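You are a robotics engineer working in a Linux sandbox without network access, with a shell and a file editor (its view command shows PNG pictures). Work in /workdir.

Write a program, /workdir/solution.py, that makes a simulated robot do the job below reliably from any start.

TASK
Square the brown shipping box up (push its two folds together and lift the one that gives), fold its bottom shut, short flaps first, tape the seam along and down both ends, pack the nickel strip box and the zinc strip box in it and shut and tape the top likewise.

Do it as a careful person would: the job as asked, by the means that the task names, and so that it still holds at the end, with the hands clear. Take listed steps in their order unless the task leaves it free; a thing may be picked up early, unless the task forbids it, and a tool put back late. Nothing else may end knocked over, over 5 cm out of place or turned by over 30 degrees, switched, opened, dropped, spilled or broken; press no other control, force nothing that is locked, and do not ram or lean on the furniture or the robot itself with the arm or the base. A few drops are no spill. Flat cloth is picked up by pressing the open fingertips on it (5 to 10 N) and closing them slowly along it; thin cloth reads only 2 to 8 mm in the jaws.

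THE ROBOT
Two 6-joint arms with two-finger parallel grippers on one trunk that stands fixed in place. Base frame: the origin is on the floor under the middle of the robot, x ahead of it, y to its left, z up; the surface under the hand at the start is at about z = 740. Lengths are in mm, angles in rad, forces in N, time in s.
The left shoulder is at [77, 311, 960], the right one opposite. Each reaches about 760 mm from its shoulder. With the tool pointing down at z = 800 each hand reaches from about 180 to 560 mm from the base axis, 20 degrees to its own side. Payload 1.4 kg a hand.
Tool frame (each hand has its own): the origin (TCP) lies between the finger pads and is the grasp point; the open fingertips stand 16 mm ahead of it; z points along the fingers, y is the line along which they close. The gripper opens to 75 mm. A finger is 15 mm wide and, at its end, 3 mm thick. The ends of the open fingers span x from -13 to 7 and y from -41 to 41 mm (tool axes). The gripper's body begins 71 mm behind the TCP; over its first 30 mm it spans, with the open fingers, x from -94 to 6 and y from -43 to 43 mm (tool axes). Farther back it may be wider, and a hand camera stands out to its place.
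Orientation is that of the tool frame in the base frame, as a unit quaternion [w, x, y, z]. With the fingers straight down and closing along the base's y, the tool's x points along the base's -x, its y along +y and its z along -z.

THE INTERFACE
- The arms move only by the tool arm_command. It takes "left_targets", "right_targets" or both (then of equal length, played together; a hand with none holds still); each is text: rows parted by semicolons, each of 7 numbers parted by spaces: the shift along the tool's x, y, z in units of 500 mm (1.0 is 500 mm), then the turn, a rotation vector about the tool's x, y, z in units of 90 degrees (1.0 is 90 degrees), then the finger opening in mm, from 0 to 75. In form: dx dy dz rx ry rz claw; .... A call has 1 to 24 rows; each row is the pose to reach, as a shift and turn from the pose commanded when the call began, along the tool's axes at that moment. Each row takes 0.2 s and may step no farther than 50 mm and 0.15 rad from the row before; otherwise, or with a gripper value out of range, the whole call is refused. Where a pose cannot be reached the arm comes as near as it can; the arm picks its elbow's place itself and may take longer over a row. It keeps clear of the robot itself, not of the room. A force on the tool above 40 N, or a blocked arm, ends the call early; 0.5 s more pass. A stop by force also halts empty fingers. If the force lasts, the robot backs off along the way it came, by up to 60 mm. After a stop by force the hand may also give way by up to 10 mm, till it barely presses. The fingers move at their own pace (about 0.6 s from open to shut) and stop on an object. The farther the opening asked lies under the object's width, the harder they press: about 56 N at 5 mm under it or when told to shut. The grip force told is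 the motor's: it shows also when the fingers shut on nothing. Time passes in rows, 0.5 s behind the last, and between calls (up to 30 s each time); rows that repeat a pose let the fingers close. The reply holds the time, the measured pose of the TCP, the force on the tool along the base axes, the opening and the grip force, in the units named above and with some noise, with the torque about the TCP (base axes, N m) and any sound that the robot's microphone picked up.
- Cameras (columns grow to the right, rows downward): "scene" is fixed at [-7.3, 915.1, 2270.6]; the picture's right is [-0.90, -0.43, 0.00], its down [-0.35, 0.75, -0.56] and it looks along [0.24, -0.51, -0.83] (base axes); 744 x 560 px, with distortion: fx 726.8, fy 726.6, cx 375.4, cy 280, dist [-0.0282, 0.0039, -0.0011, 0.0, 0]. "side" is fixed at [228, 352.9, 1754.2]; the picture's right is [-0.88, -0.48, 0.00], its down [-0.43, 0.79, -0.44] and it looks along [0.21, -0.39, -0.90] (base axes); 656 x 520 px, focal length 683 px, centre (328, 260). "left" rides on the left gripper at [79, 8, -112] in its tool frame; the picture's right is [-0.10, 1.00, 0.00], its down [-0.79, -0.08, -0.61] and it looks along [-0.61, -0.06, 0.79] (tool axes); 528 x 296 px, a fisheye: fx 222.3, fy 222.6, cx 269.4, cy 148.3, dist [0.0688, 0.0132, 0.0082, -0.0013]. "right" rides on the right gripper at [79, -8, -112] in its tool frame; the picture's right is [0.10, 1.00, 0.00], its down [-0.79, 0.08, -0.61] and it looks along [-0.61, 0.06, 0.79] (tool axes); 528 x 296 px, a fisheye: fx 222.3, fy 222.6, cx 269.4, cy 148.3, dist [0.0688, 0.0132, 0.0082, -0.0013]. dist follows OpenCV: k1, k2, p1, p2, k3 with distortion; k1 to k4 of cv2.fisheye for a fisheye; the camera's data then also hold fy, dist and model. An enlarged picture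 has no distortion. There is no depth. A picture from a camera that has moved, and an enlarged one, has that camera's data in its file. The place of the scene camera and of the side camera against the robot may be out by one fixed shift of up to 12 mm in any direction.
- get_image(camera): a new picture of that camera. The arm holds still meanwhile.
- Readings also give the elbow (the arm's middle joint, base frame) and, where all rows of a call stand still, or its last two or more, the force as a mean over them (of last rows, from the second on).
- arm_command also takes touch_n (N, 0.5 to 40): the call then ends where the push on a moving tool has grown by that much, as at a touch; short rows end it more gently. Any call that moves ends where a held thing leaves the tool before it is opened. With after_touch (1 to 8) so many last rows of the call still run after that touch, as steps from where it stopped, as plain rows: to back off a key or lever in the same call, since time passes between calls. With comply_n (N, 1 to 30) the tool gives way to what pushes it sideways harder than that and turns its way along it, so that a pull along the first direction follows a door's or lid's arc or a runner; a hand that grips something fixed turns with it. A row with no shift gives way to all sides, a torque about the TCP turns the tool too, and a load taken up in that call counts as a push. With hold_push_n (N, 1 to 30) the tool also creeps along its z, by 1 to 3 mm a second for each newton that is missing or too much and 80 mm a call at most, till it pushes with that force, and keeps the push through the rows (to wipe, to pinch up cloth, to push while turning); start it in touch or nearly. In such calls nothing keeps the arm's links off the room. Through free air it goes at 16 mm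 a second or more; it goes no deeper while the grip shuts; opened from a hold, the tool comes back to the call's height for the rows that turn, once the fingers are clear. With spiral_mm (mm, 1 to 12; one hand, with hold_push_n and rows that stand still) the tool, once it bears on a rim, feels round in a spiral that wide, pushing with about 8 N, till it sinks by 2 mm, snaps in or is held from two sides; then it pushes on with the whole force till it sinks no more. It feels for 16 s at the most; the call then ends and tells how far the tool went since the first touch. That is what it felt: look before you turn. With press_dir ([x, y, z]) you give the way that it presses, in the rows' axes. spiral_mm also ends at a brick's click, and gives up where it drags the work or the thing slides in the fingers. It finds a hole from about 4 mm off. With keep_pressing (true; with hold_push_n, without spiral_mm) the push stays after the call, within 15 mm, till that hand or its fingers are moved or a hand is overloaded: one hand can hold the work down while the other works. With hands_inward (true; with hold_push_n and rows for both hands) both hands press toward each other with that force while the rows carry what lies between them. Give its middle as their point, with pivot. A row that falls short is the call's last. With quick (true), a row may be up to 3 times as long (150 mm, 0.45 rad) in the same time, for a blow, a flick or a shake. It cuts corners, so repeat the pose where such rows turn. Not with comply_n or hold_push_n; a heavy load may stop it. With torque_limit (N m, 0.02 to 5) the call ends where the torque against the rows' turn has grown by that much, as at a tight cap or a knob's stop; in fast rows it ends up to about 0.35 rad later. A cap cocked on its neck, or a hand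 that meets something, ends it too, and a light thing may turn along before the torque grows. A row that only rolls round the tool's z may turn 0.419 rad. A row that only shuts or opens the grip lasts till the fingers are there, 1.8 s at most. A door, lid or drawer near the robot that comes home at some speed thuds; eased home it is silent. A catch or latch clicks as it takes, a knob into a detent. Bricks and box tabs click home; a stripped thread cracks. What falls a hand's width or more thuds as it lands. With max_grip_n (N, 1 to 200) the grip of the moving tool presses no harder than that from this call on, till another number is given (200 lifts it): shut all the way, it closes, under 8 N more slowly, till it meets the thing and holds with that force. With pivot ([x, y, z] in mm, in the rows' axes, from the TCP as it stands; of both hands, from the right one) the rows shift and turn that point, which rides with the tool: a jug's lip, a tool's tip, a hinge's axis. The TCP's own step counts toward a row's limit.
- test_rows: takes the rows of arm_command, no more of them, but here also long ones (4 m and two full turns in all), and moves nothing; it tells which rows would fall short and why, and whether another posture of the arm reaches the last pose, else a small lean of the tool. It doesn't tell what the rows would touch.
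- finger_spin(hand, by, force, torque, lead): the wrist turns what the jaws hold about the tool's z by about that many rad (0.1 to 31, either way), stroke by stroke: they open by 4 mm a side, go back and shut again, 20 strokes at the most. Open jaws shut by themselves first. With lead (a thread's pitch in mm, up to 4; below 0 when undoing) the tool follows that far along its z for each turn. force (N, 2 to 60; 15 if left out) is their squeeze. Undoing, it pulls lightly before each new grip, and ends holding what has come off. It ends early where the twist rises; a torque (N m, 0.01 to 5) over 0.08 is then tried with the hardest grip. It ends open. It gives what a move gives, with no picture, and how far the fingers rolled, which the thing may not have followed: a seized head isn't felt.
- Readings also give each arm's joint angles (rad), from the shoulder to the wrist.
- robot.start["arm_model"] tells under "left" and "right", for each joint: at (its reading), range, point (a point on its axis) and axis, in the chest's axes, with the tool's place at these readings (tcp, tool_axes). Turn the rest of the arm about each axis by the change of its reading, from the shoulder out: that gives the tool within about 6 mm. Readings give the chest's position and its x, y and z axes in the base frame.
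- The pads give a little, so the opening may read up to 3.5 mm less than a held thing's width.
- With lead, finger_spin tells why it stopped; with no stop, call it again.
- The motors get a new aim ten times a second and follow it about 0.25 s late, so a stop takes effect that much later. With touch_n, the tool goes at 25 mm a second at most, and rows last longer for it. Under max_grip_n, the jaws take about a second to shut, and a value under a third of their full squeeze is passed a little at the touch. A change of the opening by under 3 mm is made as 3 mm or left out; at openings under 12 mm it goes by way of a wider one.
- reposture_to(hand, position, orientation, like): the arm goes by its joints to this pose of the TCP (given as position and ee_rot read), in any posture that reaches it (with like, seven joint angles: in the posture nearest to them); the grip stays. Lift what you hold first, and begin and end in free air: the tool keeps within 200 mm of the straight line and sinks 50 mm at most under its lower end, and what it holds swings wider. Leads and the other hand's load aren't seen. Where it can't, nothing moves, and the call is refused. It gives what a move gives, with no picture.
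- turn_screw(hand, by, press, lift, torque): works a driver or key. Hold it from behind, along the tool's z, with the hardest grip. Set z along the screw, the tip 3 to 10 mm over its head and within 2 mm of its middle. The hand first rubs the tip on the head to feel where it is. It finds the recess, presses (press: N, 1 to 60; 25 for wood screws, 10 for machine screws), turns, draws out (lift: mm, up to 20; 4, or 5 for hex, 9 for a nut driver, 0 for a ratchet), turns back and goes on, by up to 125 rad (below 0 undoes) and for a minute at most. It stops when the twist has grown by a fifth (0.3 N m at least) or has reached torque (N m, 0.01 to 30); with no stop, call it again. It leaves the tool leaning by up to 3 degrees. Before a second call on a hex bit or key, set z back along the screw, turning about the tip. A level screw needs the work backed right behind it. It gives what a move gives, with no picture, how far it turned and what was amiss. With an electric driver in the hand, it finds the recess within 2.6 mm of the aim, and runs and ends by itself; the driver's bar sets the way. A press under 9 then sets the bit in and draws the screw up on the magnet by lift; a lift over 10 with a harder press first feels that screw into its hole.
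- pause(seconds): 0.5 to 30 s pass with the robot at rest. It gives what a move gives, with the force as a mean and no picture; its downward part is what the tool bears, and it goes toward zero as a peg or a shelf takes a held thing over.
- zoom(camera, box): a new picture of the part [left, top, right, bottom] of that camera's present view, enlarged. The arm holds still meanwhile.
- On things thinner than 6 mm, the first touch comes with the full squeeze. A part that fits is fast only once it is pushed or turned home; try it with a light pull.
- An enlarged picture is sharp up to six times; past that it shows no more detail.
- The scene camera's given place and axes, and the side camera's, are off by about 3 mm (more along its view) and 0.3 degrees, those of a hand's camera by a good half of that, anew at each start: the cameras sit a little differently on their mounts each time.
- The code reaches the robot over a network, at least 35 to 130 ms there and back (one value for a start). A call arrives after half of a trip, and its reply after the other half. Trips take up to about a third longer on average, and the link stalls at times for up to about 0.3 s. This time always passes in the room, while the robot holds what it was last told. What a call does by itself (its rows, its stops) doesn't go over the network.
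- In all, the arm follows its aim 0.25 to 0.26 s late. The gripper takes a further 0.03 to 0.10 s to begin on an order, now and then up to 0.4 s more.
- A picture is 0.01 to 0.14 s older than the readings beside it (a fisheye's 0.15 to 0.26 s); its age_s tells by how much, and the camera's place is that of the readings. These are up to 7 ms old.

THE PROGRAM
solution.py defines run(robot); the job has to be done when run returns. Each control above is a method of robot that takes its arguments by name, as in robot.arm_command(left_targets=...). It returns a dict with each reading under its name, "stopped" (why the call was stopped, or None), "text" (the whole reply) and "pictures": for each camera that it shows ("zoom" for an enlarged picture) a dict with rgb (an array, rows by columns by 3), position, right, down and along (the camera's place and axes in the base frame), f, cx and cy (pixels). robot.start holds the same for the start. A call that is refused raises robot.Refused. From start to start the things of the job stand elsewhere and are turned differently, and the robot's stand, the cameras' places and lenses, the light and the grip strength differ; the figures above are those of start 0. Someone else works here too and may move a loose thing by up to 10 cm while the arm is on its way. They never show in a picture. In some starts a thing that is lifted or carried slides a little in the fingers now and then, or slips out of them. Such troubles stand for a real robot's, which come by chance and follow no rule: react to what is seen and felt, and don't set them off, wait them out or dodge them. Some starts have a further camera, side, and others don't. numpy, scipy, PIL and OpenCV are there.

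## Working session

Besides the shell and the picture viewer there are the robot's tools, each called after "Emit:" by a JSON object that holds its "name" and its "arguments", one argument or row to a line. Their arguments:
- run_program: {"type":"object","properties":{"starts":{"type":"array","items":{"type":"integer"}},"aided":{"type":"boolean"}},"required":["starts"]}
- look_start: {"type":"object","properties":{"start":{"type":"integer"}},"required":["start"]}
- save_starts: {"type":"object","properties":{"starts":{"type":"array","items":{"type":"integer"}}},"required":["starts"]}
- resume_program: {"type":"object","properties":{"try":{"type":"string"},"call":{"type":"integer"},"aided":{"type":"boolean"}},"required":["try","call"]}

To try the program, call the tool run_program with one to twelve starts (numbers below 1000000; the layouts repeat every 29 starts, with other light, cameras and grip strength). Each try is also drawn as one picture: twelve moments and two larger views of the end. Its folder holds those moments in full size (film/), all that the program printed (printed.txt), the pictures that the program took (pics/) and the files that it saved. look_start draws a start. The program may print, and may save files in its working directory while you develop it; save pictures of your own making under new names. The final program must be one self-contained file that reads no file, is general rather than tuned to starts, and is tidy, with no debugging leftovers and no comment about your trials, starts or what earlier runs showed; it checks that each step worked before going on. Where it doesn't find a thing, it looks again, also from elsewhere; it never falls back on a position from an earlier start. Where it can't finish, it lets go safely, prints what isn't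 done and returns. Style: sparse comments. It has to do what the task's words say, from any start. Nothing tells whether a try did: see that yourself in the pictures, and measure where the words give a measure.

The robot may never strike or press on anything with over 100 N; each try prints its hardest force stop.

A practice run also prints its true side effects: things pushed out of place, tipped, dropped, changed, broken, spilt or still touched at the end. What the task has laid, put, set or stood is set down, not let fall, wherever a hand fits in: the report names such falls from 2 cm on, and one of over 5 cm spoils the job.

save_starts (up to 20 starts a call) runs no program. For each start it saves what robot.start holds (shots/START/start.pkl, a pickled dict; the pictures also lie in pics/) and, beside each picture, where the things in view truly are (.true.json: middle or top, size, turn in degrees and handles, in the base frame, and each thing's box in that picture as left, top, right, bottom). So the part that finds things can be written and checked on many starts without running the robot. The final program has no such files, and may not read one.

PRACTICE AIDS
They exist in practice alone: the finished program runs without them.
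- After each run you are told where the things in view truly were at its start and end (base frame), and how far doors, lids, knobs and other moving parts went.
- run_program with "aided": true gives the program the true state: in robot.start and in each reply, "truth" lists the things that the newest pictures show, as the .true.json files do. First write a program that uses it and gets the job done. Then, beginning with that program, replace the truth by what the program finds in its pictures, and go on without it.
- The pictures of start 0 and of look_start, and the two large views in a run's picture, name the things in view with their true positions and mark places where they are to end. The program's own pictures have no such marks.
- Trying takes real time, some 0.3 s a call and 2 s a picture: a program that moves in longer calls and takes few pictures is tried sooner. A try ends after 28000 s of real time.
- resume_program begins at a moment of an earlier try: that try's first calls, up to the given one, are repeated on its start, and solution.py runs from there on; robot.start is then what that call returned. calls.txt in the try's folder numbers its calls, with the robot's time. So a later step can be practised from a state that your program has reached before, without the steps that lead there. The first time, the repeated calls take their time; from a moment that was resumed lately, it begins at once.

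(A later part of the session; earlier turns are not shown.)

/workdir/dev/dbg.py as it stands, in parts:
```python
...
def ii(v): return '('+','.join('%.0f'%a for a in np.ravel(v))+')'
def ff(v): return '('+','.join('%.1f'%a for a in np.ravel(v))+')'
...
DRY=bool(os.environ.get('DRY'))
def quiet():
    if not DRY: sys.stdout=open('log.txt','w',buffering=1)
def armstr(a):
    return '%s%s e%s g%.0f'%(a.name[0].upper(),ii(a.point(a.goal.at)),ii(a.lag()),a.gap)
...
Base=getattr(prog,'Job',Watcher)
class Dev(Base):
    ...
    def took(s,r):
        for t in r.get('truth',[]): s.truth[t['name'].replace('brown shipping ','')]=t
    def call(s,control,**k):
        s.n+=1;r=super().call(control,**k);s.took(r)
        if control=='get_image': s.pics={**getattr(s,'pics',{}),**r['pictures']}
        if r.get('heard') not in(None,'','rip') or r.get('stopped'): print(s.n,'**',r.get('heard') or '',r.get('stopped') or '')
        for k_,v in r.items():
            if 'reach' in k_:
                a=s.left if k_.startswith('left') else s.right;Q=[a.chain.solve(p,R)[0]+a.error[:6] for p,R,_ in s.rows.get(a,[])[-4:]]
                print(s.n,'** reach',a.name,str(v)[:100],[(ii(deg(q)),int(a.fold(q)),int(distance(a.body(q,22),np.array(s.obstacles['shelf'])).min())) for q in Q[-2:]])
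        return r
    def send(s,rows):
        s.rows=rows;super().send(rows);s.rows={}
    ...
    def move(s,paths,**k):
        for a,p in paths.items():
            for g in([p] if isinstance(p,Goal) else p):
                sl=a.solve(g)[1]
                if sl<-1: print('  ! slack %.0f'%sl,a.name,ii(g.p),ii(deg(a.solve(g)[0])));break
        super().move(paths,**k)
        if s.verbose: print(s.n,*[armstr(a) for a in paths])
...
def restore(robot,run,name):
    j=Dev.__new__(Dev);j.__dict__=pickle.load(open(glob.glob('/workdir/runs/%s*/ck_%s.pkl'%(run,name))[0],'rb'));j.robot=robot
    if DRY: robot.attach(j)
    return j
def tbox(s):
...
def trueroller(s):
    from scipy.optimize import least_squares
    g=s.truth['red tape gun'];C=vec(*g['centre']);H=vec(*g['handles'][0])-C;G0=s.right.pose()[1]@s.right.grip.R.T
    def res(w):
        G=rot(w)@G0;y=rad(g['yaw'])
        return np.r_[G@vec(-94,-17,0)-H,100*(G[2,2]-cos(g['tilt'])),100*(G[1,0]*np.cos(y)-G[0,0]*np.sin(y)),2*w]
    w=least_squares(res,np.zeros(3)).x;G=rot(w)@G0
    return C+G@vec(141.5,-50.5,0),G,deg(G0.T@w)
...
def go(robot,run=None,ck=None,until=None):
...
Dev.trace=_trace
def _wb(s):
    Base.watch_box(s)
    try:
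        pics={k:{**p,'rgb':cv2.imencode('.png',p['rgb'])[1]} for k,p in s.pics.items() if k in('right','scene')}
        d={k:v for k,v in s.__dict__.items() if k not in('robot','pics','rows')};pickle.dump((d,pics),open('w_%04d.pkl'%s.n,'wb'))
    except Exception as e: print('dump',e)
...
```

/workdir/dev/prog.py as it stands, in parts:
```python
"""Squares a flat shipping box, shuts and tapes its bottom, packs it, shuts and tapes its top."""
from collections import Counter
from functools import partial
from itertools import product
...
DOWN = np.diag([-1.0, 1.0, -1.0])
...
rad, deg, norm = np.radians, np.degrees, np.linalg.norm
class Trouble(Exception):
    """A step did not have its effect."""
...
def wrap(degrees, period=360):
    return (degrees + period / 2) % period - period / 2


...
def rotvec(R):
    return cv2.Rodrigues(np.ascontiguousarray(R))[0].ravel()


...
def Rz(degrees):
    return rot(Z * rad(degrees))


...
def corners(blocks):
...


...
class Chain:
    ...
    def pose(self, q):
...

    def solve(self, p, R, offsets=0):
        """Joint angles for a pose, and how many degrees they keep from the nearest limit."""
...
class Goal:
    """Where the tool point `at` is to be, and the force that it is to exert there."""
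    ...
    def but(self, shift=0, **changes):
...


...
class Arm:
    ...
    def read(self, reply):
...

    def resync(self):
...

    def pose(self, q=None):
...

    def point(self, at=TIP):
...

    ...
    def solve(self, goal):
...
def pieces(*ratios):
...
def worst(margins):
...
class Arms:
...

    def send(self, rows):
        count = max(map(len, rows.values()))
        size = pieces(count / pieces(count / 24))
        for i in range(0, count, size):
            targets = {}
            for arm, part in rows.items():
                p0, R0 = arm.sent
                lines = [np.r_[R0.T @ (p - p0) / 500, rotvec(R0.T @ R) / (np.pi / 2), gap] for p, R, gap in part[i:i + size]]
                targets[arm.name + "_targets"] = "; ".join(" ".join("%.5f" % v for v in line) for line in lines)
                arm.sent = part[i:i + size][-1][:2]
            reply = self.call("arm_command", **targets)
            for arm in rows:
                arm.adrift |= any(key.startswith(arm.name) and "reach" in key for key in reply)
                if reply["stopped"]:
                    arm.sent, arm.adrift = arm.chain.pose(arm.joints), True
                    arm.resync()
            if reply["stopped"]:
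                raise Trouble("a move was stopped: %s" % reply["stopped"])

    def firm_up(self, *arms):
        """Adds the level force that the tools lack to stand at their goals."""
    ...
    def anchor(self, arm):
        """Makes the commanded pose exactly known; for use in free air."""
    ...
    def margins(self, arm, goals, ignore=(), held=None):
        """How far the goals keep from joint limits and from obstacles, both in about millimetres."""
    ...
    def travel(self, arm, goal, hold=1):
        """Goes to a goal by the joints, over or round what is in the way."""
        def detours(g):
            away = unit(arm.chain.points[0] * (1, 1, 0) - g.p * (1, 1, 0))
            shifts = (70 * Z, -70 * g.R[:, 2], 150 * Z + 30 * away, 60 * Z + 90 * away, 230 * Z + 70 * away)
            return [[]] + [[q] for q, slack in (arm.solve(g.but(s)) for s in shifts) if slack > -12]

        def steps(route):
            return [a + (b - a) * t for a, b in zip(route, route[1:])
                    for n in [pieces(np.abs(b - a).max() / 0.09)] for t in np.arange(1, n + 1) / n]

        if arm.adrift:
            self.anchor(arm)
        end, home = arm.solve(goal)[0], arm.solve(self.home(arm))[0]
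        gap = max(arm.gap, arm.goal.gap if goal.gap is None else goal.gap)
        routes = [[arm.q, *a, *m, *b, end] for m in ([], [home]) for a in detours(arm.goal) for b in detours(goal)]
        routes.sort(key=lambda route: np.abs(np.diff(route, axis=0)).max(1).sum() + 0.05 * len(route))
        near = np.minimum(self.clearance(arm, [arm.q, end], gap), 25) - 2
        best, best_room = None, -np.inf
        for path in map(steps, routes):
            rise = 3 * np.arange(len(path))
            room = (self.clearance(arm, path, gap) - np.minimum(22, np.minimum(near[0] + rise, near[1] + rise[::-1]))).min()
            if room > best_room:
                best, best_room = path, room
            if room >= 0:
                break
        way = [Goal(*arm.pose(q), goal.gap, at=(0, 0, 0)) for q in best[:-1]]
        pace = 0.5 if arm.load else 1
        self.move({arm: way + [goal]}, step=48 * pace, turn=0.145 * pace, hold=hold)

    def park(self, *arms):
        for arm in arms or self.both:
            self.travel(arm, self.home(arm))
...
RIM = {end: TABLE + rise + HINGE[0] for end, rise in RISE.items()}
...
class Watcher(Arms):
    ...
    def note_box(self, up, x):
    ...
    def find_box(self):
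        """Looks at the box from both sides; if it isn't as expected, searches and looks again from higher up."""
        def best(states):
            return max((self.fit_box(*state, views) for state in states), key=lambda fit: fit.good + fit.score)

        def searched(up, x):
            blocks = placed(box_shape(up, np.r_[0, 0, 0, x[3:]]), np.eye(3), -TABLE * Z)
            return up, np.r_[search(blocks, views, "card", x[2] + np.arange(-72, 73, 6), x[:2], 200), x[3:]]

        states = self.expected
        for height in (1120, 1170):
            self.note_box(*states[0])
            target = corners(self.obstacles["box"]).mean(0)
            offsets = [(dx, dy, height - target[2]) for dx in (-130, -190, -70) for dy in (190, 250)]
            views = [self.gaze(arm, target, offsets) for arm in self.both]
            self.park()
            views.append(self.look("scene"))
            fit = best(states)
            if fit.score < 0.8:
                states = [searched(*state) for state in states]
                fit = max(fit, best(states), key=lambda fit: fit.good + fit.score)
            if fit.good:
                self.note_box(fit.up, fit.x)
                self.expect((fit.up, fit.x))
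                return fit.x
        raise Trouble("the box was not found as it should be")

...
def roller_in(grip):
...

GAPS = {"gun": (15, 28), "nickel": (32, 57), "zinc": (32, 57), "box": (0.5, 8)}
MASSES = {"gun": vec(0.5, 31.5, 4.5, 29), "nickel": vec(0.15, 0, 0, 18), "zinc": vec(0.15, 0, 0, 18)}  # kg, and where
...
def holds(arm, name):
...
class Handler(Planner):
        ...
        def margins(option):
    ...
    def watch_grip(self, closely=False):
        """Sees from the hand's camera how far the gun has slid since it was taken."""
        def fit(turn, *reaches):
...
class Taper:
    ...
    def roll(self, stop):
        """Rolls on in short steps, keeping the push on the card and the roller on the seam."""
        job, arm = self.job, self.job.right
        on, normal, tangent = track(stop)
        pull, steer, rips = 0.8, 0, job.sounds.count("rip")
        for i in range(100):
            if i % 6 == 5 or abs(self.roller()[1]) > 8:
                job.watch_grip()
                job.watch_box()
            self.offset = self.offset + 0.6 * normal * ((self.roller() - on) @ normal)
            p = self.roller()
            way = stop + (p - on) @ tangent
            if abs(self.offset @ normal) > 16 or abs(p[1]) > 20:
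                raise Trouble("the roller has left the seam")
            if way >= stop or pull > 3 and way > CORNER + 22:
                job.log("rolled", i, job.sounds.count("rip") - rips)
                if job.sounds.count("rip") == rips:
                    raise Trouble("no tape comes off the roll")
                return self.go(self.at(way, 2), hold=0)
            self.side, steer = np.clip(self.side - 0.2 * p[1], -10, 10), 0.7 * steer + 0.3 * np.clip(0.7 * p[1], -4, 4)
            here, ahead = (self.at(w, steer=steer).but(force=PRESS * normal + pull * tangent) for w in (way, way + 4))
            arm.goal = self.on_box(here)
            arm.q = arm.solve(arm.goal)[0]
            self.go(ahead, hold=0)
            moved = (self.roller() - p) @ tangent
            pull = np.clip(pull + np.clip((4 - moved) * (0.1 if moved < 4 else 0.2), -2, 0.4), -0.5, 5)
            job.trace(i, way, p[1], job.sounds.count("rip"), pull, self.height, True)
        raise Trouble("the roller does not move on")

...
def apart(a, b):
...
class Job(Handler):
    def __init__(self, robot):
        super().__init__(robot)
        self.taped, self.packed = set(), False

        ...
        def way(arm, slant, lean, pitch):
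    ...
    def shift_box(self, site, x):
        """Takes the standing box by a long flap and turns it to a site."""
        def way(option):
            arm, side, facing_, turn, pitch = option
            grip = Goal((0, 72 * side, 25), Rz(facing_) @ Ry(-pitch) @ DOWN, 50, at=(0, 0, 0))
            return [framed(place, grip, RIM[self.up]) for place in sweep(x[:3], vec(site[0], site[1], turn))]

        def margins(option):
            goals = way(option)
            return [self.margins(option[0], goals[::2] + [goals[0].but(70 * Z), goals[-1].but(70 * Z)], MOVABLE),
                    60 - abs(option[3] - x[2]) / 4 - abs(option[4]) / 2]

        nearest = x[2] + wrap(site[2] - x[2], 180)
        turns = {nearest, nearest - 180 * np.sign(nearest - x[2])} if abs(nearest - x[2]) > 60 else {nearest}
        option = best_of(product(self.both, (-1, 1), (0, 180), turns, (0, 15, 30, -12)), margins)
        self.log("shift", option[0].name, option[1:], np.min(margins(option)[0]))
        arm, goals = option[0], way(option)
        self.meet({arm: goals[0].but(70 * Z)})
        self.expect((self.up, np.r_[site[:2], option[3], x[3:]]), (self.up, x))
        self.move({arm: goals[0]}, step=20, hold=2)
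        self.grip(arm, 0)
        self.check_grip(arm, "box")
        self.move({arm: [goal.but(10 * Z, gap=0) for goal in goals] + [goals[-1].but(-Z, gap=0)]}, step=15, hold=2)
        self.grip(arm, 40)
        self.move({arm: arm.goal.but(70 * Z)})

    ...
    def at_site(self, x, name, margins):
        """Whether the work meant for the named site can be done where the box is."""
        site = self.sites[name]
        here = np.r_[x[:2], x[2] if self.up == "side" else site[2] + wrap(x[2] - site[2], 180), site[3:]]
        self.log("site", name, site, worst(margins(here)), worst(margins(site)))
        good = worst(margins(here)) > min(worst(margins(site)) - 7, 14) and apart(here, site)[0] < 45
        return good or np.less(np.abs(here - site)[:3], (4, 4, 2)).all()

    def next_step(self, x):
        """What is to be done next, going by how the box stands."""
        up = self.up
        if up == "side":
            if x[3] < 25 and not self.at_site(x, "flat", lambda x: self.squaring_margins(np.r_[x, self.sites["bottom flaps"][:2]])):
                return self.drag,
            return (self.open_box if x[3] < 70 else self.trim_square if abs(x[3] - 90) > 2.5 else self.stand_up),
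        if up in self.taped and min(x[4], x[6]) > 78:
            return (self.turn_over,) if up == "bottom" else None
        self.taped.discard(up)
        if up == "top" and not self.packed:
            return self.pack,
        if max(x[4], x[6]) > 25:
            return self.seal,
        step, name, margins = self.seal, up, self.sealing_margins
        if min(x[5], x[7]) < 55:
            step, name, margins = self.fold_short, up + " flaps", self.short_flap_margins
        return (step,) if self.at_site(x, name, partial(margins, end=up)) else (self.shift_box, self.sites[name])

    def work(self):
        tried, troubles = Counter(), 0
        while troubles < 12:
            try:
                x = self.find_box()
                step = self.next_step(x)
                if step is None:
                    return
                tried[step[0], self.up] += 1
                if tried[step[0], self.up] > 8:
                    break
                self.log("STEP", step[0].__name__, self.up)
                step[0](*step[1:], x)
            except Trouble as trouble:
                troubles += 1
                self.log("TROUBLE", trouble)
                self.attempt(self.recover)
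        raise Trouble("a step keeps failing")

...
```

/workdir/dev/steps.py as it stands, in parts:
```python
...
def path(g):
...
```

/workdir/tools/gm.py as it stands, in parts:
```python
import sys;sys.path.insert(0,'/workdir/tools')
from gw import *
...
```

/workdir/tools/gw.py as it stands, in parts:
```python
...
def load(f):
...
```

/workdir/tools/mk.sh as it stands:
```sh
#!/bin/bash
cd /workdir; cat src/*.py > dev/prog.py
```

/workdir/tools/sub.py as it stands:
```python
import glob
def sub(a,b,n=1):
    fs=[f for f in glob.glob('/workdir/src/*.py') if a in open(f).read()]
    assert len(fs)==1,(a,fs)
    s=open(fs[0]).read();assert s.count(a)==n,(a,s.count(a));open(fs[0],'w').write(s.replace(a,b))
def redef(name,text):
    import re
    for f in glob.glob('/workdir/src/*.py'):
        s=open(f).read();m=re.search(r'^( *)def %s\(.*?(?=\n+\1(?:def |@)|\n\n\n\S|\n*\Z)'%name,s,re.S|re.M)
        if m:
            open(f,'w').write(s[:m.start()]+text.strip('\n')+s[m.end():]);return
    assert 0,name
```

```bash
cd /workdir; f(){ awk -v a=$2 -v b=$3 '{n=$1+0; if(n>0)c=n} c>=a&&c<=b' runs/$1/log.txt | grep -vE "${4:-^CK}" | sed 's/\.0\b//g; s/-0\b/0/g' | cut -c1-${W:-170}; }; declare -f f > tools/f.sh; echo 'f "$@"' >> tools/f.sh; chmod +x tools/f.sh; head -8 runs/095_start30/log.txt | grep "{"; f 095_start30 182 232 "^CK|confirm"; echo; f 095_start48 49 100 "^CK|box side"
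```

```text
{'flat': '(388,88,3)', 'bottom flaps': '(320,-25,93)', 'top flaps': '(365,-80,90)', 'bottom': '(394,-141,3,30,42)', 'top': '(399,-45,19,17,36)', 'landing': '(385,-70,0)'}
182 box bottom (320.4,-30.4,94.1,87.4,0.1,77.2,0.9,83.2) 0.77 293
182 box bottom (320.4,-30.4,94.1,87.4,0.1,77.3,0.4,25) 0.76 276
182 box bottom (320.5,-30,94.2,87.3,0.1,0,2.4,84) 0.65 269
182 box bottom (320.5,-30,94.1,87.3,0.1,0,2.2,23.2) 0.64 252
182 box bottom (320.4,-30.5,94.1,87.4,0.2,77.2,0.9,83.1) 0.77 293
182 box bottom (320.4,-30.4,94.1,87.4,0.1,77.3,0.4,24.9) 0.76 276
182 box bottom (320.6,-30,94.2,87.3,0.1,0,2.4,83.9) 0.65 269
182 box bottom (320.6,-30,94.1,87.2,0.1,0,2.1,28.6) 0.65 254
     T front(246,-29,856) yaw -86 tilt 90 shear 88 B 86/86/0/-1 T 0/0/0/2
182 site bottom (393.9,-140.6,3.2,29.8,42.1) -165.3 20.5
182 STEP shift_box bottom
182 shift right [1 0 3.2 15] 32
199 box bottom (395.1,-137.8,4.8,90.8,11.1,77.2,-3.3,83.1) 0.32 103
199 box bottom (338.8,0.5,80.9,81.2,5.9,77.2,0.8,83) 0.15 67
199 box bottom (365.5,-131.8,17.6,89.6,0.8,76.9,1.1,83.1) 0.69 216
199 box bottom (354,-108.6,106.5,89.5,9.1,76.5,5.9,83.1) 0.31 141
     T front(335,-60,856) yaw -163 tilt 90 shear 89 B 85/86/1/-1 T 0/0/1/1
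199 site bottom (393.9,-140.6,3.2,29.8,42.1) -49.3 20.5
199 STEP shift_box bottom
199 shift right [-1 0 3.2 15] 45.7
215 box bottom (385.9,-144,4,87.7,1.1,77.1,2.6,83.1) 0.76 298
215 box bottom (385.2,-144,4.1,87.8,1.1,77.1,2.7,83.1) 0.75 293
215 box bottom (385.9,-144,4,87.7,1.1,77.1,2.6,83.1) 0.76 297
215 box bottom (385.7,-144,4.1,87.8,1.1,77.1,2.6,83.1) 0.75 293
     T front(380,-68,856) yaw -176 tilt 90 shear 87 B 85/86/1/1 T 0/0/1/1
215 site bottom (393.9,-140.6,3.2,29.8,42.1) -10.3 20.5
215 STEP shift_box bottom
215 shift right [-1 0 3.2 15] 45.7
231 box bottom (390.7,-145.1,3.3,87.2,0.7,77.3,2.6,83.1) 0.81 294
231 box bottom (390.5,-145.4,3.3,87.3,0.8,77.1,2.5,83.1) 0.81 294
     T front(386,-70,856) yaw -177 tilt 90 shear 87 B 85/86/1/1 T 0/0/1/1
231 site bottom (393.9,-140.6,3.2,29.8,42.1) 7.9 20.5
231 STEP shift_box bottom
231 shift right [-1 0 3.2 15] 45.7

     T front(372,-94,742) yaw -93 tilt 0 shear 2 B 0/0/0/0 T 0/0/0/0
49 site flat (372.5,15.7,0) -13.6 13.3
49 STEP drag side
52 nickel (234.8,193.8,87.3) 0.86 74
52 take nickel [0 0 0 18] 30.8
54 nickel (233,194.7,87.2) 1.00 74
55 at nickel (-5.2,2.4,0.2)
56 retry the nickel is not in the left hand
61 nickel (231.6,194.4,87.1) 0.85 74
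61 take nickel [0 0 0 18] 24.3
63 nickel (229,194.6,87.6) 1.00 74
64 at nickel (-5.5,3,0.6)
65 retry the nickel is not in the left hand
70 nickel (227.2,194,87.6) 0.86 74
70 take nickel [0 0 0 18] 15.8
72 nickel (225,193.9,88.2) 1.00 74
73 at nickel (-4.8,3.3,-1.5)
74 TROUBLE the nickel is not in the left hand
     T front(372,-94,742) yaw -93 tilt 0 shear 2 B 0/0/0/0 T 0/0/0/0
83 site flat (372.5,15.7,0) -13.9 13.3
83 STEP drag side
86 nickel (222,192.3,89.2) 0.85 74
86 take nickel [0 0 0 18] 5.6
88 nickel (220.3,191.7,88.6) 1.00 74
89 at nickel (-6,2.8,-2.6)
90 retry the nickel is not in the left hand
95 nickel (216.1,192.4,88.7) 0.78 62
95 take nickel [0 0 0 18] -6.2
97 nickel (217.3,193.7,89.4) 1.00 74
98 ** reach left row 6 (row 6: the arm would meet the robot's body; short by 7 mm and 0 rad) [('(19,18,147,34,84,108)', 178, 13), ('(19,18,147,34,84,108)', 178, 13)]
98 at nickel (-4.2,1.8,5.6)
100 stow nickel (510,185,90) 0 [21.5 25.4 25]
```

```bash
cd /workdir; sed -n '55,57p' runs/095_start48/calls.txt | cut -c1-400; tools/f.sh 095_start48 330 399 "^CK|confirm|^[0-9]+ box" | tail -12; echo; tools/f.sh 095_start48 701 895 "^CK|confirm|^[0-9]+ box"; head -8 runs/095_start48/log.txt | grep "{"
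```

```text
55 115.7 s arm_command
56 117.5 s arm_command
57 119.2 s arm_command
355 50/1 56/1 60/0 63/0 67/-1 70/-1 P10/0.7 true(-77,2,13) err(-1,-2,-7) raw(-1,-2,-7) box(-1,-2,0) seen 0.9 (-1.8,0.6,1.2,-1.3)
359 rolled 46 10
  ! slack -2 right (251,-130,876) (9,-89,162,50,36,100)
  ! slack -2 right (251,-130,876) (8,-89,162,51,35,99)
368 land 140.7 (-103,-1.2,-14.8) 0.08 true(-115,2,-22) err(6,-3,-1) raw(6,-3,-1) box(-1,-2,0) seen 0.9 (-2.3,1.2,1,-1.1) ipriprip
376 137/-1 142/-1 142/0 143/0 144/0 146/1 P13/2 true(-116,6,-33) err(8,-6,-2) raw(8,-6,-2) box(1,-2,1) seen 0.9 (3,0.4,1.9,-1.2)
380 rolled 10 0
381 TROUBLE no tape comes off the roll
382 ** snap 
388 down (7.1,-5.2,7.3) (1,0.1,0)
     T front(381,-60,856) yaw -179 tilt 90 shear 89 B 90/90/90/90 T 0/0/2/-1
399 STEP seal bottom

     T front(431,77,787) yaw -86 tilt 90 shear 89 B 90/90/90/90 T 0/0/0/1
701 site top flaps (365,80,90) 34.4 34.4
701 STEP fold_short top
709 short (-42.1,60.8,-36.6) (-34.2,-58.1,-32.9)
     T front(431,77,787) yaw -86 tilt 90 shear 89 B 90/90/90/90 T 78/78/0/1
719 site top (382.9,63.6,22.6,13.7,35) -241.8 -3.7
719 STEP shift_box top
719 shift right [-1 180 -157.4 30] 32.4
     T front(417,-5,787) yaw -153 tilt 90 shear 89 B 90/90/90/90 T 78/78/0/1
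735 site top (382.9,63.6,22.6,13.7,35) -23.6 -3.7
735 STEP shift_box top
735 shift left [-1 180 -157.4 0] 47.2
     T front(414,0,787) yaw -155 tilt 90 shear 89 B 90/90/90/90 T 78/78/0/0
751 site top (382.9,63.6,22.6,13.7,35) -8.9 -3.7
751 STEP seal top
758 long (58.7,-64.9)
819 waited 236 (46.6,-45.3)
821 shut (-4.3,21.9,0.4) (-4.9,-26.3,6.6)
824 ** reach left row 2 (row 2: the arm would meet the robot's body; short by 10 mm and 0.035 rad) [('(28,21,156,-28,67,64)', 164, -26), ('(28,21,156,-28,67,64)', 164, -2
824 held (-74,-9,0.8)
827 gun (479.4,-475.2,10.2) 0.95 229
830 gun (479.6,-476,9.8) 0.90 108
831 at gun (-43.9,-9.4,-6.5)
832 **  stopped in row 1 (right hand): the force on the tool passed its limit at 40 N (the readings are from after the stop); the commanded pose is now the measured one
832 retry a move was stopped: stopped in row 1 (right hand): the force on the tool passed its limit at 40 N (the readings are from after the stop); the commanded pose is 
838 gun (479.2,-472.8,10.4) 0.97 245
841 gun (480.3,-474.7,9.9) 1.00 136
842 at gun (-5.1,2.9,-2.2)
  ! slack -11 right (513,126,870) (29,66,24,62,18,102)
858 land -160.7 (114.1,-1.6,-39.4) -3.6 true(116,-5,-55) err(-2,4,15) raw(-2,4,15) box(1,-2,0) seen 0.7 (0,1.5,0.9,0.1) snaprip
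866 -162/-2 -163/0 -162/1 -162/2 -162/2 -160/0 P2/2.4 true(115,-2,-48) err(-6,1,15) raw(-6,1,15) box(-2,-2,0) seen 0.8 (5.9,3.9,0.9,0.7)
867 ** snap, rip 
873 rolled 11 3
882 land -88 (107.7,-15.9,12.4) 3.5 true(111,-17,7) err(-10,1,5) raw(-11,-9,9) box(-4,-5,-2) seen 0.9 (8.5,1.7,3.1,0.3) 
892 TROUBLE the roller has left the seam
893 ** snap 
{'flat': '(372,16,0)', 'bottom flaps': '(318,-49,90)', 'top flaps': '(365,80,90)', 'bottom': '(384,-141,1,28,40)', 'top': '(383,64,23,14,35)', 'landing': '(385,-71,0)'}
```

```bash
cd /workdir; (python3 tools/plan.py $(seq 0 14) > /tmp/p1 &  python3 tools/plan.py $(seq 15 28) > /tmp/p2; wait); cat /tmp/p1 /tmp/p2 | cut -d'|' -f3,4 | paste <(cat /tmp/p1 /tmp/p2 | cut -d' ' -f1) - ; python3 - <<'E'
import pickle,numpy as np
S=pickle.load(open('/workdir/dev/sites.pkl','rb'))
for s in (19,1,4,5,8,0): print(s,S[s]['bounds'].tolist(),S[s]['leaflet'],np.round(S[s]['places']['gun']))
E
cat > solution.py <<'E'
import sys;sys.path.insert(0,"/workdir/dev")
from dbg import *
def run(robot):
    quiet();j=Dev(robot);L,R=j.both
    j.park()
    def call(c,**k):
        r=Dev.call(j,c,**k)
        if any('reach' in k_ for k_ in r): print(r['text'][:900])
        return r
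    j.call=call
    j.travel(L,Goal((260,300,930),DOWN))
    j.move({L:Goal((150,300,880),DOWN),R:R.goal.but(-150*Z)},step=15,hold=3);print(armstr(L),armstr(R))
    j.move({L:L.goal.but(50*Z),R:R.goal.but()},step=15,hold=3);print(armstr(L),armstr(R))
    j.park()
    j.move({L:L.goal.but(R=Rz(120)@DOWN),R:R.goal.but(-150*Z)},step=15,hold=3);print(armstr(L),armstr(R))
    rows='; '.join('%f 0 0 0 0 0 75'%(-i*.06) for i in range(1,21));rr='; '.join('0 0 %f 0 0 0 75'%(-i*.01) for i in range(1,21))
    j.park();print(armstr(L),armstr(R));j.call('arm_command',left_targets=rows,right_targets=rr);print(armstr(L),armstr(R))
E
```

```text
0	 (405,-168,-2,33,42) 24#6.0 | (453,-172,-1,22,37) 13#3.0 
1	 (391,-149,1,31,41) 25#6.0 | (396,39,20,12,36) 7#3.0 
2	 (401,-168,-2,32,42) 25#6.0 | (453,-172,-1,22,37) 13#3.0 
3	 (401,-168,-2,32,42) 25#6.0 | (453,-172,-1,22,37) 13#3.0 
4	 (396,-155,-0,32,42) 25#6.0 | (400,36,19,13,36) 8#3.0 
5	 (404,-175,-3,32,42) 25#6.0 | (404,-52,15,14,36) 6#3.8 
6	 (405,-168,-2,33,42) 24#6.0 | (453,-172,-1,22,37) 13#3.0 
7	 (405,-168,-2,33,42) 24#6.0 | (453,-172,-1,22,37) 13#3.0 
8	 (396,-152,0,32,42) 24#6.0 | (396,-89,19,44,35) 7#3.14 
9	 (401,-168,-2,32,42) 25#6.0 | (440,-132,5,20,37) 13#3.0 
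10	 (401,-168,-2,32,42) 25#6.0 | (453,-172,-1,22,37) 13#3.0 
11	 (401,-168,-2,32,42) 25#6.0 | (453,-172,-1,22,37) 13#3.0 
12	 (401,-168,-2,32,42) 25#6.0 | (442,-134,4,20,37) 12#3.0 
13	 (401,-168,-2,32,42) 25#6.0 | (453,-172,-1,22,37) 13#3.0 
14	 (401,-168,-2,32,42) 25#6.0 | (443,-135,4,20,37) 12#3.0 
15	 (398,-162,-1,32,42) 25#6.0 | (426,-95,10,19,37) 10#3.0 
16	 (401,-168,-2,32,42) 25#6.0 | (453,-172,-1,22,37) 13#3.0 
17	 (401,-168,-2,32,42) 25#6.0 | (455,-181,-2,22,37) 13#3.14 
18	 (402,-176,-4,31,42) 25#6.0 | (412,-64,14,17,37) 10#3.0 
19	 (383,-152,-1,27,39) 16#3.8 | (381,72,23,15,34) 0#3.8 
20	 (401,-168,-2,32,42) 25#6.0 | (453,-172,-1,22,37) 13#3.0 
21	 (401,-168,-2,32,42) 25#6.0 | (453,-172,-1,22,37) 13#3.0 
22	 (412,-184,-5,33,42) 24#6.0 | (453,-172,-1,22,37) 13#3.0 
23	 (401,-168,-2,32,42) 25#6.0 | (440,-131,5,20,37) 12#3.0 
24	 (405,-168,-2,33,42) 24#6.0 | (453,-172,-1,22,37) 13#3.0 
25	 (441,-180,-5,25,40) 18#3.0 | (453,-172,-1,22,37) 13#3.0 
26	 (401,-168,-2,32,42) 25#6.0 | (440,-132,5,20,37) 13#3.0 
27	 (401,-168,-2,32,42) 25#6.0 | (432,-112,8,19,37) 11#3.0 
28	 (401,-168,-2,32,42) 25#6.0 | (453,-172,-1,22,37) 13#3.0 
19 [[180, -595], [830, 260]] [ 529.9342654  -115.36061769    8.        ] [ 419. -429.   10.]
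1 [[160, -540], [700, 295]] [555. -80.  -2.] [ 375. -344.    6.]
4 [[160, -530], [715, 295]] [ 565. -120.    0.] [ 322. -404.    9.]
5 [[225, -690], [880, 165]] [ 577.36530898 -163.3669513     5.        ] [ 440. -525.    0.]
8 [[155, -480], [730, 345]] [568. -35.   0.] [ 340. -380.    0.]
0 [[275, -595], [895, 260]] [ 690. -105.   -8.] [ 560. -465.    6.]
```

Emit:
{"name": "run_program", "arguments": {
  "starts": [0],
  "aided": true
}}

```text
start 0: the program ran to its end; ended at 31 s after 15 calls; force stops 0; side effects: none; picture: runs/096_start0/film.png
truly, at the start (base frame, mm): brown shipping box middle [479.0, -93.0, 742.0], turned -98.0 degrees; nickel strip box middle [347.0, 118.0, 758.0], turned 106.0 degrees; brown shipping box inside top [440.0, -87.0, 813.0], turned -98.0 degrees; zinc strip box middle [541.0, 119.0, 758.0], turned 28.0 degrees; brown shipping box front bottom flap middle [399.0, -82.0, 742.0], turned to 0.0 degrees (shut 90.0, open 0.0); brown shipping box back bottom flap middle [380.0, -221.0, 751.0], turned to 0.0 degrees (shut 90.0, open 0.0); brown shipping box left bottom flap middle [407.0, -53.0, 748.0], turned to 0.0 degrees (shut 90.0, open 0.0); brown shipping box back wall middle [461.0, -231.0, 751.0], turned to 178.0 degrees (shut 90.0, open 0.0); brown shipping box left wall middle [483.0, -63.0, 748.0], turned to 2.0 degrees (shut 90.0, open 0.0); brown shipping box left top flap middle [560.0, -73.0, 748.0], turned to 0.0 degrees (shut 90.0, open 0.0); brown shipping box front top flap middle [560.0, -103.0, 742.0], turned to 0.0 degrees (shut 90.0, open 0.0); brown shipping box back top flap middle [542.0, -242.0, 751.0], turned to 0.0 degrees (shut 90.0, open 0.0)
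truly, at the end (base frame, mm): brown shipping box middle [479.0, -93.0, 742.0], turned -98.0 degrees; nickel strip box middle [347.0, 118.0, 758.0], turned 106.0 degrees; brown shipping box inside top [440.0, -87.0, 813.0], turned -98.0 degrees; zinc strip box middle [541.0, 119.0, 758.0], turned 28.0 degrees; brown shipping box back bottom flap middle [380.0, -221.0, 751.0], turned to 0.0 degrees (shut 90.0, open 0.0); brown shipping box back wall middle [461.0, -231.0, 751.0], turned to 178.0 degrees (shut 90.0, open 0.0); brown shipping box back top flap middle [542.0, -242.0, 751.0], turned to 0.0 degrees (shut 90.0, open 0.0); brown shipping box front bottom flap middle [399.0, -82.0, 742.0], turned to 0.0 degrees (shut 90.0, open 0.0)
truly, parts that move: brown shipping box front bottom flap turns from 90 (shut) to 0 (open) degrees: 0 at the start, 0 to 0 on the way, 0 at the end; brown shipping box back bottom flap turns from 90 (shut) to 0 (open) degrees: 0 at the start, 0 to 0 on the way, 0 at the end; brown shipping box left bottom flap turns from 90 (shut) to 0 (open) degrees: 0 at the start, 0 to 0 on the way, 0 at the end; brown shipping box back wall turns from 90 (shut) to 0 (open) degrees: 178 at the start, 178 to 178 on the way, 178 at the end; brown shipping box left wall turns from 90 (shut) to 0 (open) degrees: 2 at the start, 2 to 2 on the way, 2 at the end; brown shipping box left top flap turns from 90 (shut) to 0 (open) degrees: 0 at the start, 0 to 0 on the way, 0 at the end; brown shipping box front top flap turns from 90 (shut) to 0 (open) degrees: 0 at the start, 0 to 0 on the way, 0 at the end; brown shipping box back top flap turns from 90 (shut) to 0 (open) degrees: 0 at the start, 0 to 0 on the way, 0 at the end
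```

```bash
cd /workdir; grep -vE "^(left|right)_(ee|torque|force|joint|elbow|grasp|finger)|^chest" runs/096_start0/log.txt | cut -c1-330
```

```text
6 ** reach left row 6 (row 6: the arm would meet the robot's body; short by 10.0 mm and 0.0 rad) [('(0,-31,147,65,91,1)', -8, -30), ('(0,-31,147,65,91,1)', -8, -30)]
t: 9.0
left_position: [199.4, 299.1, 918.6]
left hand out of reach, approached as far as the arm can: row 6 (row 6: the arm would meet the robot's body; short by 10.0 mm and 0.0 rad)
right_position: [279.6, -329.7, 922.9]
left joints allow a turn about the tool's z of: [1.92, -1.92]
right joints allow a turn about the tool's z of: [2.443, -1.92]
L(200,299,904) e(50,-1,24) g75 R(283,-330,909) e(-7,0,59) g75
L(210,299,955) e(60,-1,25) g75 R(287,-330,908) e(-3,-0,58) g75
L(288,329,999) e(-2,-1,-1) g75 R(286,-331,907) e(-4,-1,57) g75
L(287,329,998) e(-3,-1,-2) g75 R(293,-332,1070) e(3,-2,70) g75
15 ** reach right row 4 (row 4: joint 4 at its end (1 is at the shoulder); short by 7.0 mm and 0.0 rad) []
t: 30.8
left_position: [406.0, 326.0, 1048.5]
right_position: [283.9, -331.3, 1093.6]
right hand out of reach, approached as far as the arm can: row 4 (row 4: joint 4 at its end (1 is at the shoulder); short by 7.0 mm and 0.0 rad)
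left joints allow a turn about the tool's z of: [1.92, -2.269]
right joints allow a turn about the tool's z of: [2.443, -2.094]
L(411,326,1034) e(121,-4,34) g75 R(288,-332,1079) e(-2,-2,79) g75
```

```bash
cd /workdir; tools/f.sh 095_start34 365 445 "^CK|confirm|^[0-9]+ box|T front"; tools/f.sh 095_start34 594 830 "^CK|confirm|^[0-9]+ gun| P[0-9]" ; echo; tools/f.sh 095_start41 586 655 "^CK|confirm|^[0-9]+ box"; echo; tools/f.sh 095_start56 240 305 "^CK|confirm|^[0-9]+ box"
```

```text
365 STEP turn_over bottom
374 pinch 70.3 (403,-153.2,-2.3)
375 **  stopped in row 2 (left hand): the arm was blocked; the commanded pose is now the measured one
375 TROUBLE a move was stopped: stopped in row 2 (left hand): the arm was blocked; the commanded pose is now the measured one
386 STEP turn_over bottom
395 pinch 70.2 (404.2,-148.8,-2.9)
396 **  stopped in row 2 (left hand): the arm was blocked; the commanded pose is now the measured one
396 TROUBLE a move was stopped: stopped in row 2 (left hand): the arm was blocked; the commanded pose is now the measured one
407 STEP turn_over bottom
416 pinch 70.2 (405.4,-144,-5.9)
417 **  stopped in row 2 (left hand): the arm was blocked; the commanded pose is now the measured one
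417 TROUBLE a move was stopped: stopped in row 2 (left hand): the arm was blocked; the commanded pose is now the measured one
428 STEP turn_over bottom
437 pinch 69.7 (405.8,-140.4,-8.3)
445 swing (405.8,-140.4,-8.3,935) 1.84 (0.7,0.1,3.2)
594 box top (419.8,-84.8,13.7,90.2,0.2,76.5,0.9,78) 0.92 300
594 box top (384.4,-53.4,97.7,82.7,11,77.1,7.2,78) 0.28 83
     T front(400,-16,787) yaw 14 tilt 90 shear 89 B 90/90/90/90 T 78/78/-1/0
594 site top (414.6,-84.6,10.4,15.4,39.5) -11.7 0.28
594 STEP shift_box top
594 shift right [-1 0 10.4 15] 64.3
610 box top (418.3,-84.7,12.1,90.5,0.2,75.7,-1.2,78) 0.91 306
610 box top (418.4,-84.7,12.1,90.5,0.2,75.7,-1.2,78) 0.91 306
     T front(400,-16,787) yaw 12 tilt 90 shear 89 B 90/90/90/90 T 78/78/-1/0
610 site top (414.6,-84.6,10.4,15.4,39.5) -4.1 0.28
610 STEP seal top
617 long (57.6,-59.7)
632 waited 56 (44.5,-44.8)
634 shut (-3.2,20.4,0.6) (-4.3,-18.7,3.8)
637 held (-76.6,-12.2,0.1)
644 at gun (-6.2,2.9,0.5)
660 land -165.2 (112.5,-1.1,-44.7) -6 true(114,-6,-52) err(-2,5,8) raw(-2,5,8) box(0,-1,1) seen 0.7 (0,0.5,1.2,0.3) apriprip
665 ** snap, rip 
672 rolled 10 2
681 land -88 (85.8,-1.7,17.4) -3.7 true(80,-2,14) err(0,0,3) raw(0,0,3) box(-1,-2,0) seen 0.7 (0,0.7,1.9,0.5) rip
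745 rolled 47 10
754 land 140.7 (-105.2,-4.1,-15.8) -2.35 true(-115,-8,-24) err(4,4,3) raw(4,4,3) box(-1,-2,0) seen 0.7 (0.1,1.8,1.7,0.2) ipriprip
769 ** snap, rip 
773 rolled 13 2
777 ** snap 
777 cut 48
784 down (2.4,-2.5,5.4) (0.1,0.2,0)
794 box top (417,-81.8,10.4,89.7,77.5,80.7,84.7,81) 0.98 316
794 box top (416.8,-81.9,10.4,89.6,70.4,80.6,79.8,81) 0.97 307
794 box top (416.2,-82.3,10.3,89.5,44.8,79.1,43.3,79.8) 0.81 275
     T front(402,-12,787) yaw 11 tilt 90 shear 90 B 90/90/90/90 T 90/90/90/90
794 STEP seal top
802 shut (-8.5,26.8,0.1) (-5.7,-20.3,3.7)
805 held (-78.8,-2.7,-1.3)
812 at gun (-1.3,0.8,1.2)
  ! slack -1 right (513,-32,1126) (11,54,24,84,22,91)
819 TROUBLE the gun has turned in the jaws
826 down (5.7,-4.3,7.9) (0.5,0.1,0)

     T front(409,-23,787) yaw 14 tilt 90 shear 90 B 90/90/90/90 T 78/78/0/0
586 site top (436.5,-97.7,11.3,27.1,38.4) 2.59 8.8
586 STEP seal top
593 long (56.7,-55.9)
601 waited 28 (45.1,-43.9)
603 shut (0.5,20.4,-2.6) (-3.9,-17,-1.7)
606 **  stopped in row 8 (left hand): the arm was blocked (hand on something outside); the commanded pose is now the measured one
606 TROUBLE a move was stopped: stopped in row 8 (left hand): the arm was blocked (hand on something outside); the commanded pose is now the measured one
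     T front(409,-21,787) yaw 13 tilt 90 shear 90 B 90/90/90/90 T 87/87/48/52
617 STEP seal top
625 shut (-5.7,23,-2.7) (-8.6,-19.1,-1.6)
628 **  stopped in row 8 (left hand): the arm was blocked (hand on something outside); the commanded pose is now the measured one
628 TROUBLE a move was stopped: stopped in row 8 (left hand): the arm was blocked (hand on something outside); the commanded pose is now the measured one
     T front(410,-18,787) yaw 12 tilt 90 shear 90 B 90/90/90/90 T 87/87/43/52
639 STEP seal top
647 shut (-6.2,24.8,-2.6) (-6.1,-20.3,-1.7)
650 held (-70.7,-9,-4.3)
653 gun (489.4,-390.2,5.6) 0.95 157

244 -83/-5 -69/-4 -63/-4 -64/-5 -63/-4 -62/-3 P2/0.8 true(53,-5,13) err(0,3,-7) raw(0,-9,-2) box(4,-2,0) seen 0.8 (3.7,0.3,3.8,0.4)
252 -61/-2 -61/-2 -60/-2 -58/0 -56/0 -52/1 P3/1.5 true(40,-1,13) err(-1,3,-9) raw(-1,-9,-3) box(4,-2,0) seen 0.8 (3.9,0.2,3.7,0.5)
260 -46/1 -41/1 -33/1 -30/0 -27/0 -23/1 P5/0.5 true(11,-1,13) err(0,3,-9) raw(-1,-9,-3) box(3,-1,1) seen 0.7 (3.9,0.3,3.6,0.8)
268 -17/2 -14/0 -12/0 -9/1 -6/1 -2/1 P6/0.8 true(-10,-1,14) err(0,1,-10) raw(-1,-10,-5) box(3,-1,2) seen 0.7 (3.8,0.3,3.5,0.6)
276 3/1 8/1 11/0 14/1 18/1 21/0 P8/0.4 true(-35,-3,13) err(0,4,-11) raw(0,-8,-6) box(3,0,2) seen 0.8 (3.9,0.5,3.9,0.7)
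284 28/1 33/-1 36/-2 43/-1 47/-3 51/-3 P9/0.1 true(-62,-5,13) err(2,1,-13) raw(0,-10,-8) box(3,0,1) seen 0.8 (3.5,0.3,3.7,0.6)
292 53/-3 56/-2 58/-2 61/-1 63/0 65/0 P10/0.9 true(-74,-2,13) err(2,1,-14) raw(0,-11,-9) box(4,-1,0) seen 0.8 (3.2,0.5,3.8,0.4)
300 66/-1 66/-1 68/-1 71/-1 74/0 78/1 P11/2.1 true(-89,0,12) err(4,-1,-14) raw(2,-12,-9) box(4,-2,0) seen 0.8 (2.8,0,3.7,0.4)
302 TROUBLE the roller has left the seam
303 ** snap 
```

```bash
cd /workdir; cat > /tmp/e4.py <<'E'
import sys;sys.path.insert(0,'/workdir/tools')
from sub import *
sub('from collections import Counter\n','import re\nfrom collections import Counter\n')
redef('send','''
    def send(self, rows):
        while count := min(map(len, rows.values())):
            count, targets = pieces(count / pieces(count / 24)), {}
            for arm, part in rows.items():
                p0, R0 = arm.sent
                lines = [np.r_[R0.T @ (p - p0) / 500, rotvec(R0.T @ R) / (np.pi / 2), gap] for p, R, gap in part[:count]]
                targets[arm.name + "_targets"] = "; ".join(" ".join("%.5f" % v for v in line) for line in lines)
            reply = self.call("arm_command", **targets)
            if reply["stopped"]:
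                for arm in rows:
                    arm.sent, arm.adrift = arm.chain.pose(arm.joints), True
                    arm.resync()
                raise Trouble("a move was stopped: %s" % reply["stopped"])
            for arm, key in product(rows, reply):
                if key.startswith(arm.name) and "reach" in key:  # a row that falls short ends the call for both arms
                    arm.adrift, count = True, min(count, *map(int, re.findall(r"row (\\d+)", reply[key]) or [count]))
            for arm, part in rows.items():
                arm.sent, rows[arm] = part[count - 1][:2], part[count:]
''')
sub('''turn=0.145 * pace, hold=hold)''','''turn=0.145 * pace, hold=hold)
        if arm.adrift:
            self.anchor(arm)
            self.move({arm: goal}, hold=hold)''')
sub('min(x[4], x[6]) > 78','min(x[4], x[6]) > 64')
sub('abs(self.offset @ normal) > 16','abs(self.offset @ normal) > 24')
sub('"nickel": (32, 57), "zinc": (32, 57)','"nickel": (32, 63), "zinc": (32, 63)')
sub('if fit.score < 0.8:\n                states','if fit.score < 0.73:\n                states')
sub('''        def way(option):
            arm, side, facing_, turn, pitch = option''','''        def way(option):
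            arm, side, facing_, turn, pitch = option''')
sub('''        nearest = x[2] + wrap(site[2] - x[2], 180)
''','''        if self.aimed is not None and np.less(apart(x, self.aimed), (15, 5)).all():
            site = site[:3] + np.r_[self.aimed[:2] - x[:2], wrap(self.aimed[2] - x[2], 180)] * 0.6
        self.aimed, nearest = site[:3], x[2] + wrap(site[2] - x[2], 180)
''')
sub('self.taped, self.packed = set(), False','self.taped, self.packed, self.aimed, self.tried = set(), False, None, Counter()')
sub('''        good = worst(margins(here)) > min(worst(margins(site)) - 7, 14) and apart(here, site)[0] < 45
        return good or np.less(np.abs(here - site)[:3], (4, 4, 2)).all()''','''        self.tried[name] += 1
        return worst(margins(here)) > min(worst(margins(site)) - 4, 14) - 3 * max(self.tried[name] - 2, 0) ** 2 and apart(here, site)[0] < 45''')
sub('''        tried, troubles = Counter(), 0
''','''        troubles = 0
''')
sub('''                tried[step[0], self.up] += 1
                if tried[step[0], self.up] > 8:''','''                self.tried[step[0], self.up] += 1
                if self.tried[step[0], self.up] > (5 if step[0] == self.seal else 10):''')
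s=open('/workdir/dev/dbg.py').read()
s=s.replace('''        s.n+=1;r=super().call(control,**k);s.took(r)
''','''        s.n+=1;r=super().call(control,**k);s.took(r)
        if control=='arm_command' and not DRY:
            with open('dev.txt','a') as f:
                for a,part in s.rows.items():
                    n=k[a.name+'_targets'].count(';')+1
                    if r['stopped']: n=min(n,int(re.findall(r'row (\\d+)',r['stopped'])[0]))
                    p,R,_=part[n-1];p1,R1=a.chain.pose(a.joints);d=norm(p-p1)
                    if d>35 or r['stopped']: print(s.n,a.name,'%.0f %.1f'%(d,deg(norm(rotvec(R@R1.T)))),ii(p-p1),ff(deg(a.chain.solve(p,R)[0]-a.joints)),ii(deg(a.joints)),'step %.0f'%norm(p-a.sent[0]),n,'STOP' if r['stopped'] and a.name in r['stopped'] else '',file=f)
''')
s=s.replace('''def _wb(s):''','''def _wg(s,**k):
    try: Base.watch_grip(s,**k)
    except Trouble:
        if 'red tape gun' in s.truth and holds(s.right,'gun'): print('  grip',s.seen[0],ff(s.seen[1]),'true roller err',ii(s.right.point(roller_in(s.grasp))-trueroller(s)[0]),ii(s.right.point(roller_in(s.right.grip))-trueroller(s)[0]))
        raise
Dev.watch_grip=_wg
def _wb(s):''')
s=s.replace("j.robot=robot\n","j.robot=robot\n    j.__dict__.setdefault('aimed',None);j.__dict__.setdefault('tried',Counter())\n")
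open('/workdir/dev/dbg.py','w').write(s)
E
python3 /tmp/e4.py; grep CK runs/095_start34/log.txt | tr '\n' ' ';  grep CK runs/095_start41/log.txt | tr '\n' ' '; grep -A4 "^617 box" runs/095_start41/log.txt | head -4 | cut -c1-100
tools/mk.sh; cat > solution.py <<'E'
import sys;sys.path.insert(0,"/workdir/dev")
from dbg import *
def run(robot):
    go(robot,'095_start34','356','pack')
E
grep -n "^356 \|^357 " runs/095_start34/calls.txt
```

```text
CK 42 CK 90 CK 136 CK 154 CK 172 CK 188 CK 358 CK 377 CK 398 CK 419 CK 466 CK 496 CK 527 CK 536 CK 552 CK 571 CK 587 CK 603 CK 787 CK 830 CK 995 CK 42 CK 74 CK 121 CK 139 CK 158 CK 174 CK 374 CK 421 CK 470 CK 503 CK 512 CK 528 CK 547 CK 563 CK 579 CK 608 CK 630 CK 792 617 box top (427.9,-90.6,13.2,90.9,70.0,81.1,89.0,79.5) 0.93 279
617 box top (428.2,-90.5,13.1,90.5,56.5,80.5,49.0,79.5) 0.96 333
617 box top (427.9,-90.6,13.0,91.1,21.9,78.6,48.5,78.3) 0.74 257
     T front(409,-21,787) yaw 13.0 tilt 90 shear 90 B 90/90/90/90 T 87/87/48/52
356:356 711.2 s arm_command
357:357 713.3 s arm_command
```

```bash
cd /workdir; cat > /tmp/e5.py <<'E'
import sys;sys.path.insert(0,'/workdir/tools')
from sub import *
sub('''        states = self.expected
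        for height in (1120, 1170):
            self.note_box(*states[0])
            target = corners(self.obstacles["box"]).mean(0)
            offsets = [(dx, dy, height - target[2]) for dx in (-130, -190, -70) for dy in (190, 250)]
''','''        states = up, x = self.expected[0]
        states, shut = self.expected, up != "side" and x[4] > 45
        for height, aside in ((RIM[up] + 105, 250) if shut else (1120, 190), (1170, 190)):  # shut flaps show from low down
            self.note_box(*states[0])
            target = corners(self.obstacles["box"]).mean(0)
            offsets = [(dx, aside + dy, height - target[2]) for dx in (-130, -190, -70) for dy in (0, 60)]
''')
sub('states = up, x = self.expected[0]','up, x = self.expected[0]')
E
python3 /tmp/e5.py; tools/mk.sh; cat > solution.py <<'E'
import sys;sys.path.insert(0,"/workdir/dev")
from dbg import *
def run(robot):
    if robot.start['t']<900: go(robot,'095_start34','358','pack')
    else: go(robot,'095_start41','579','pack')
E
```

```text
(no output)
```

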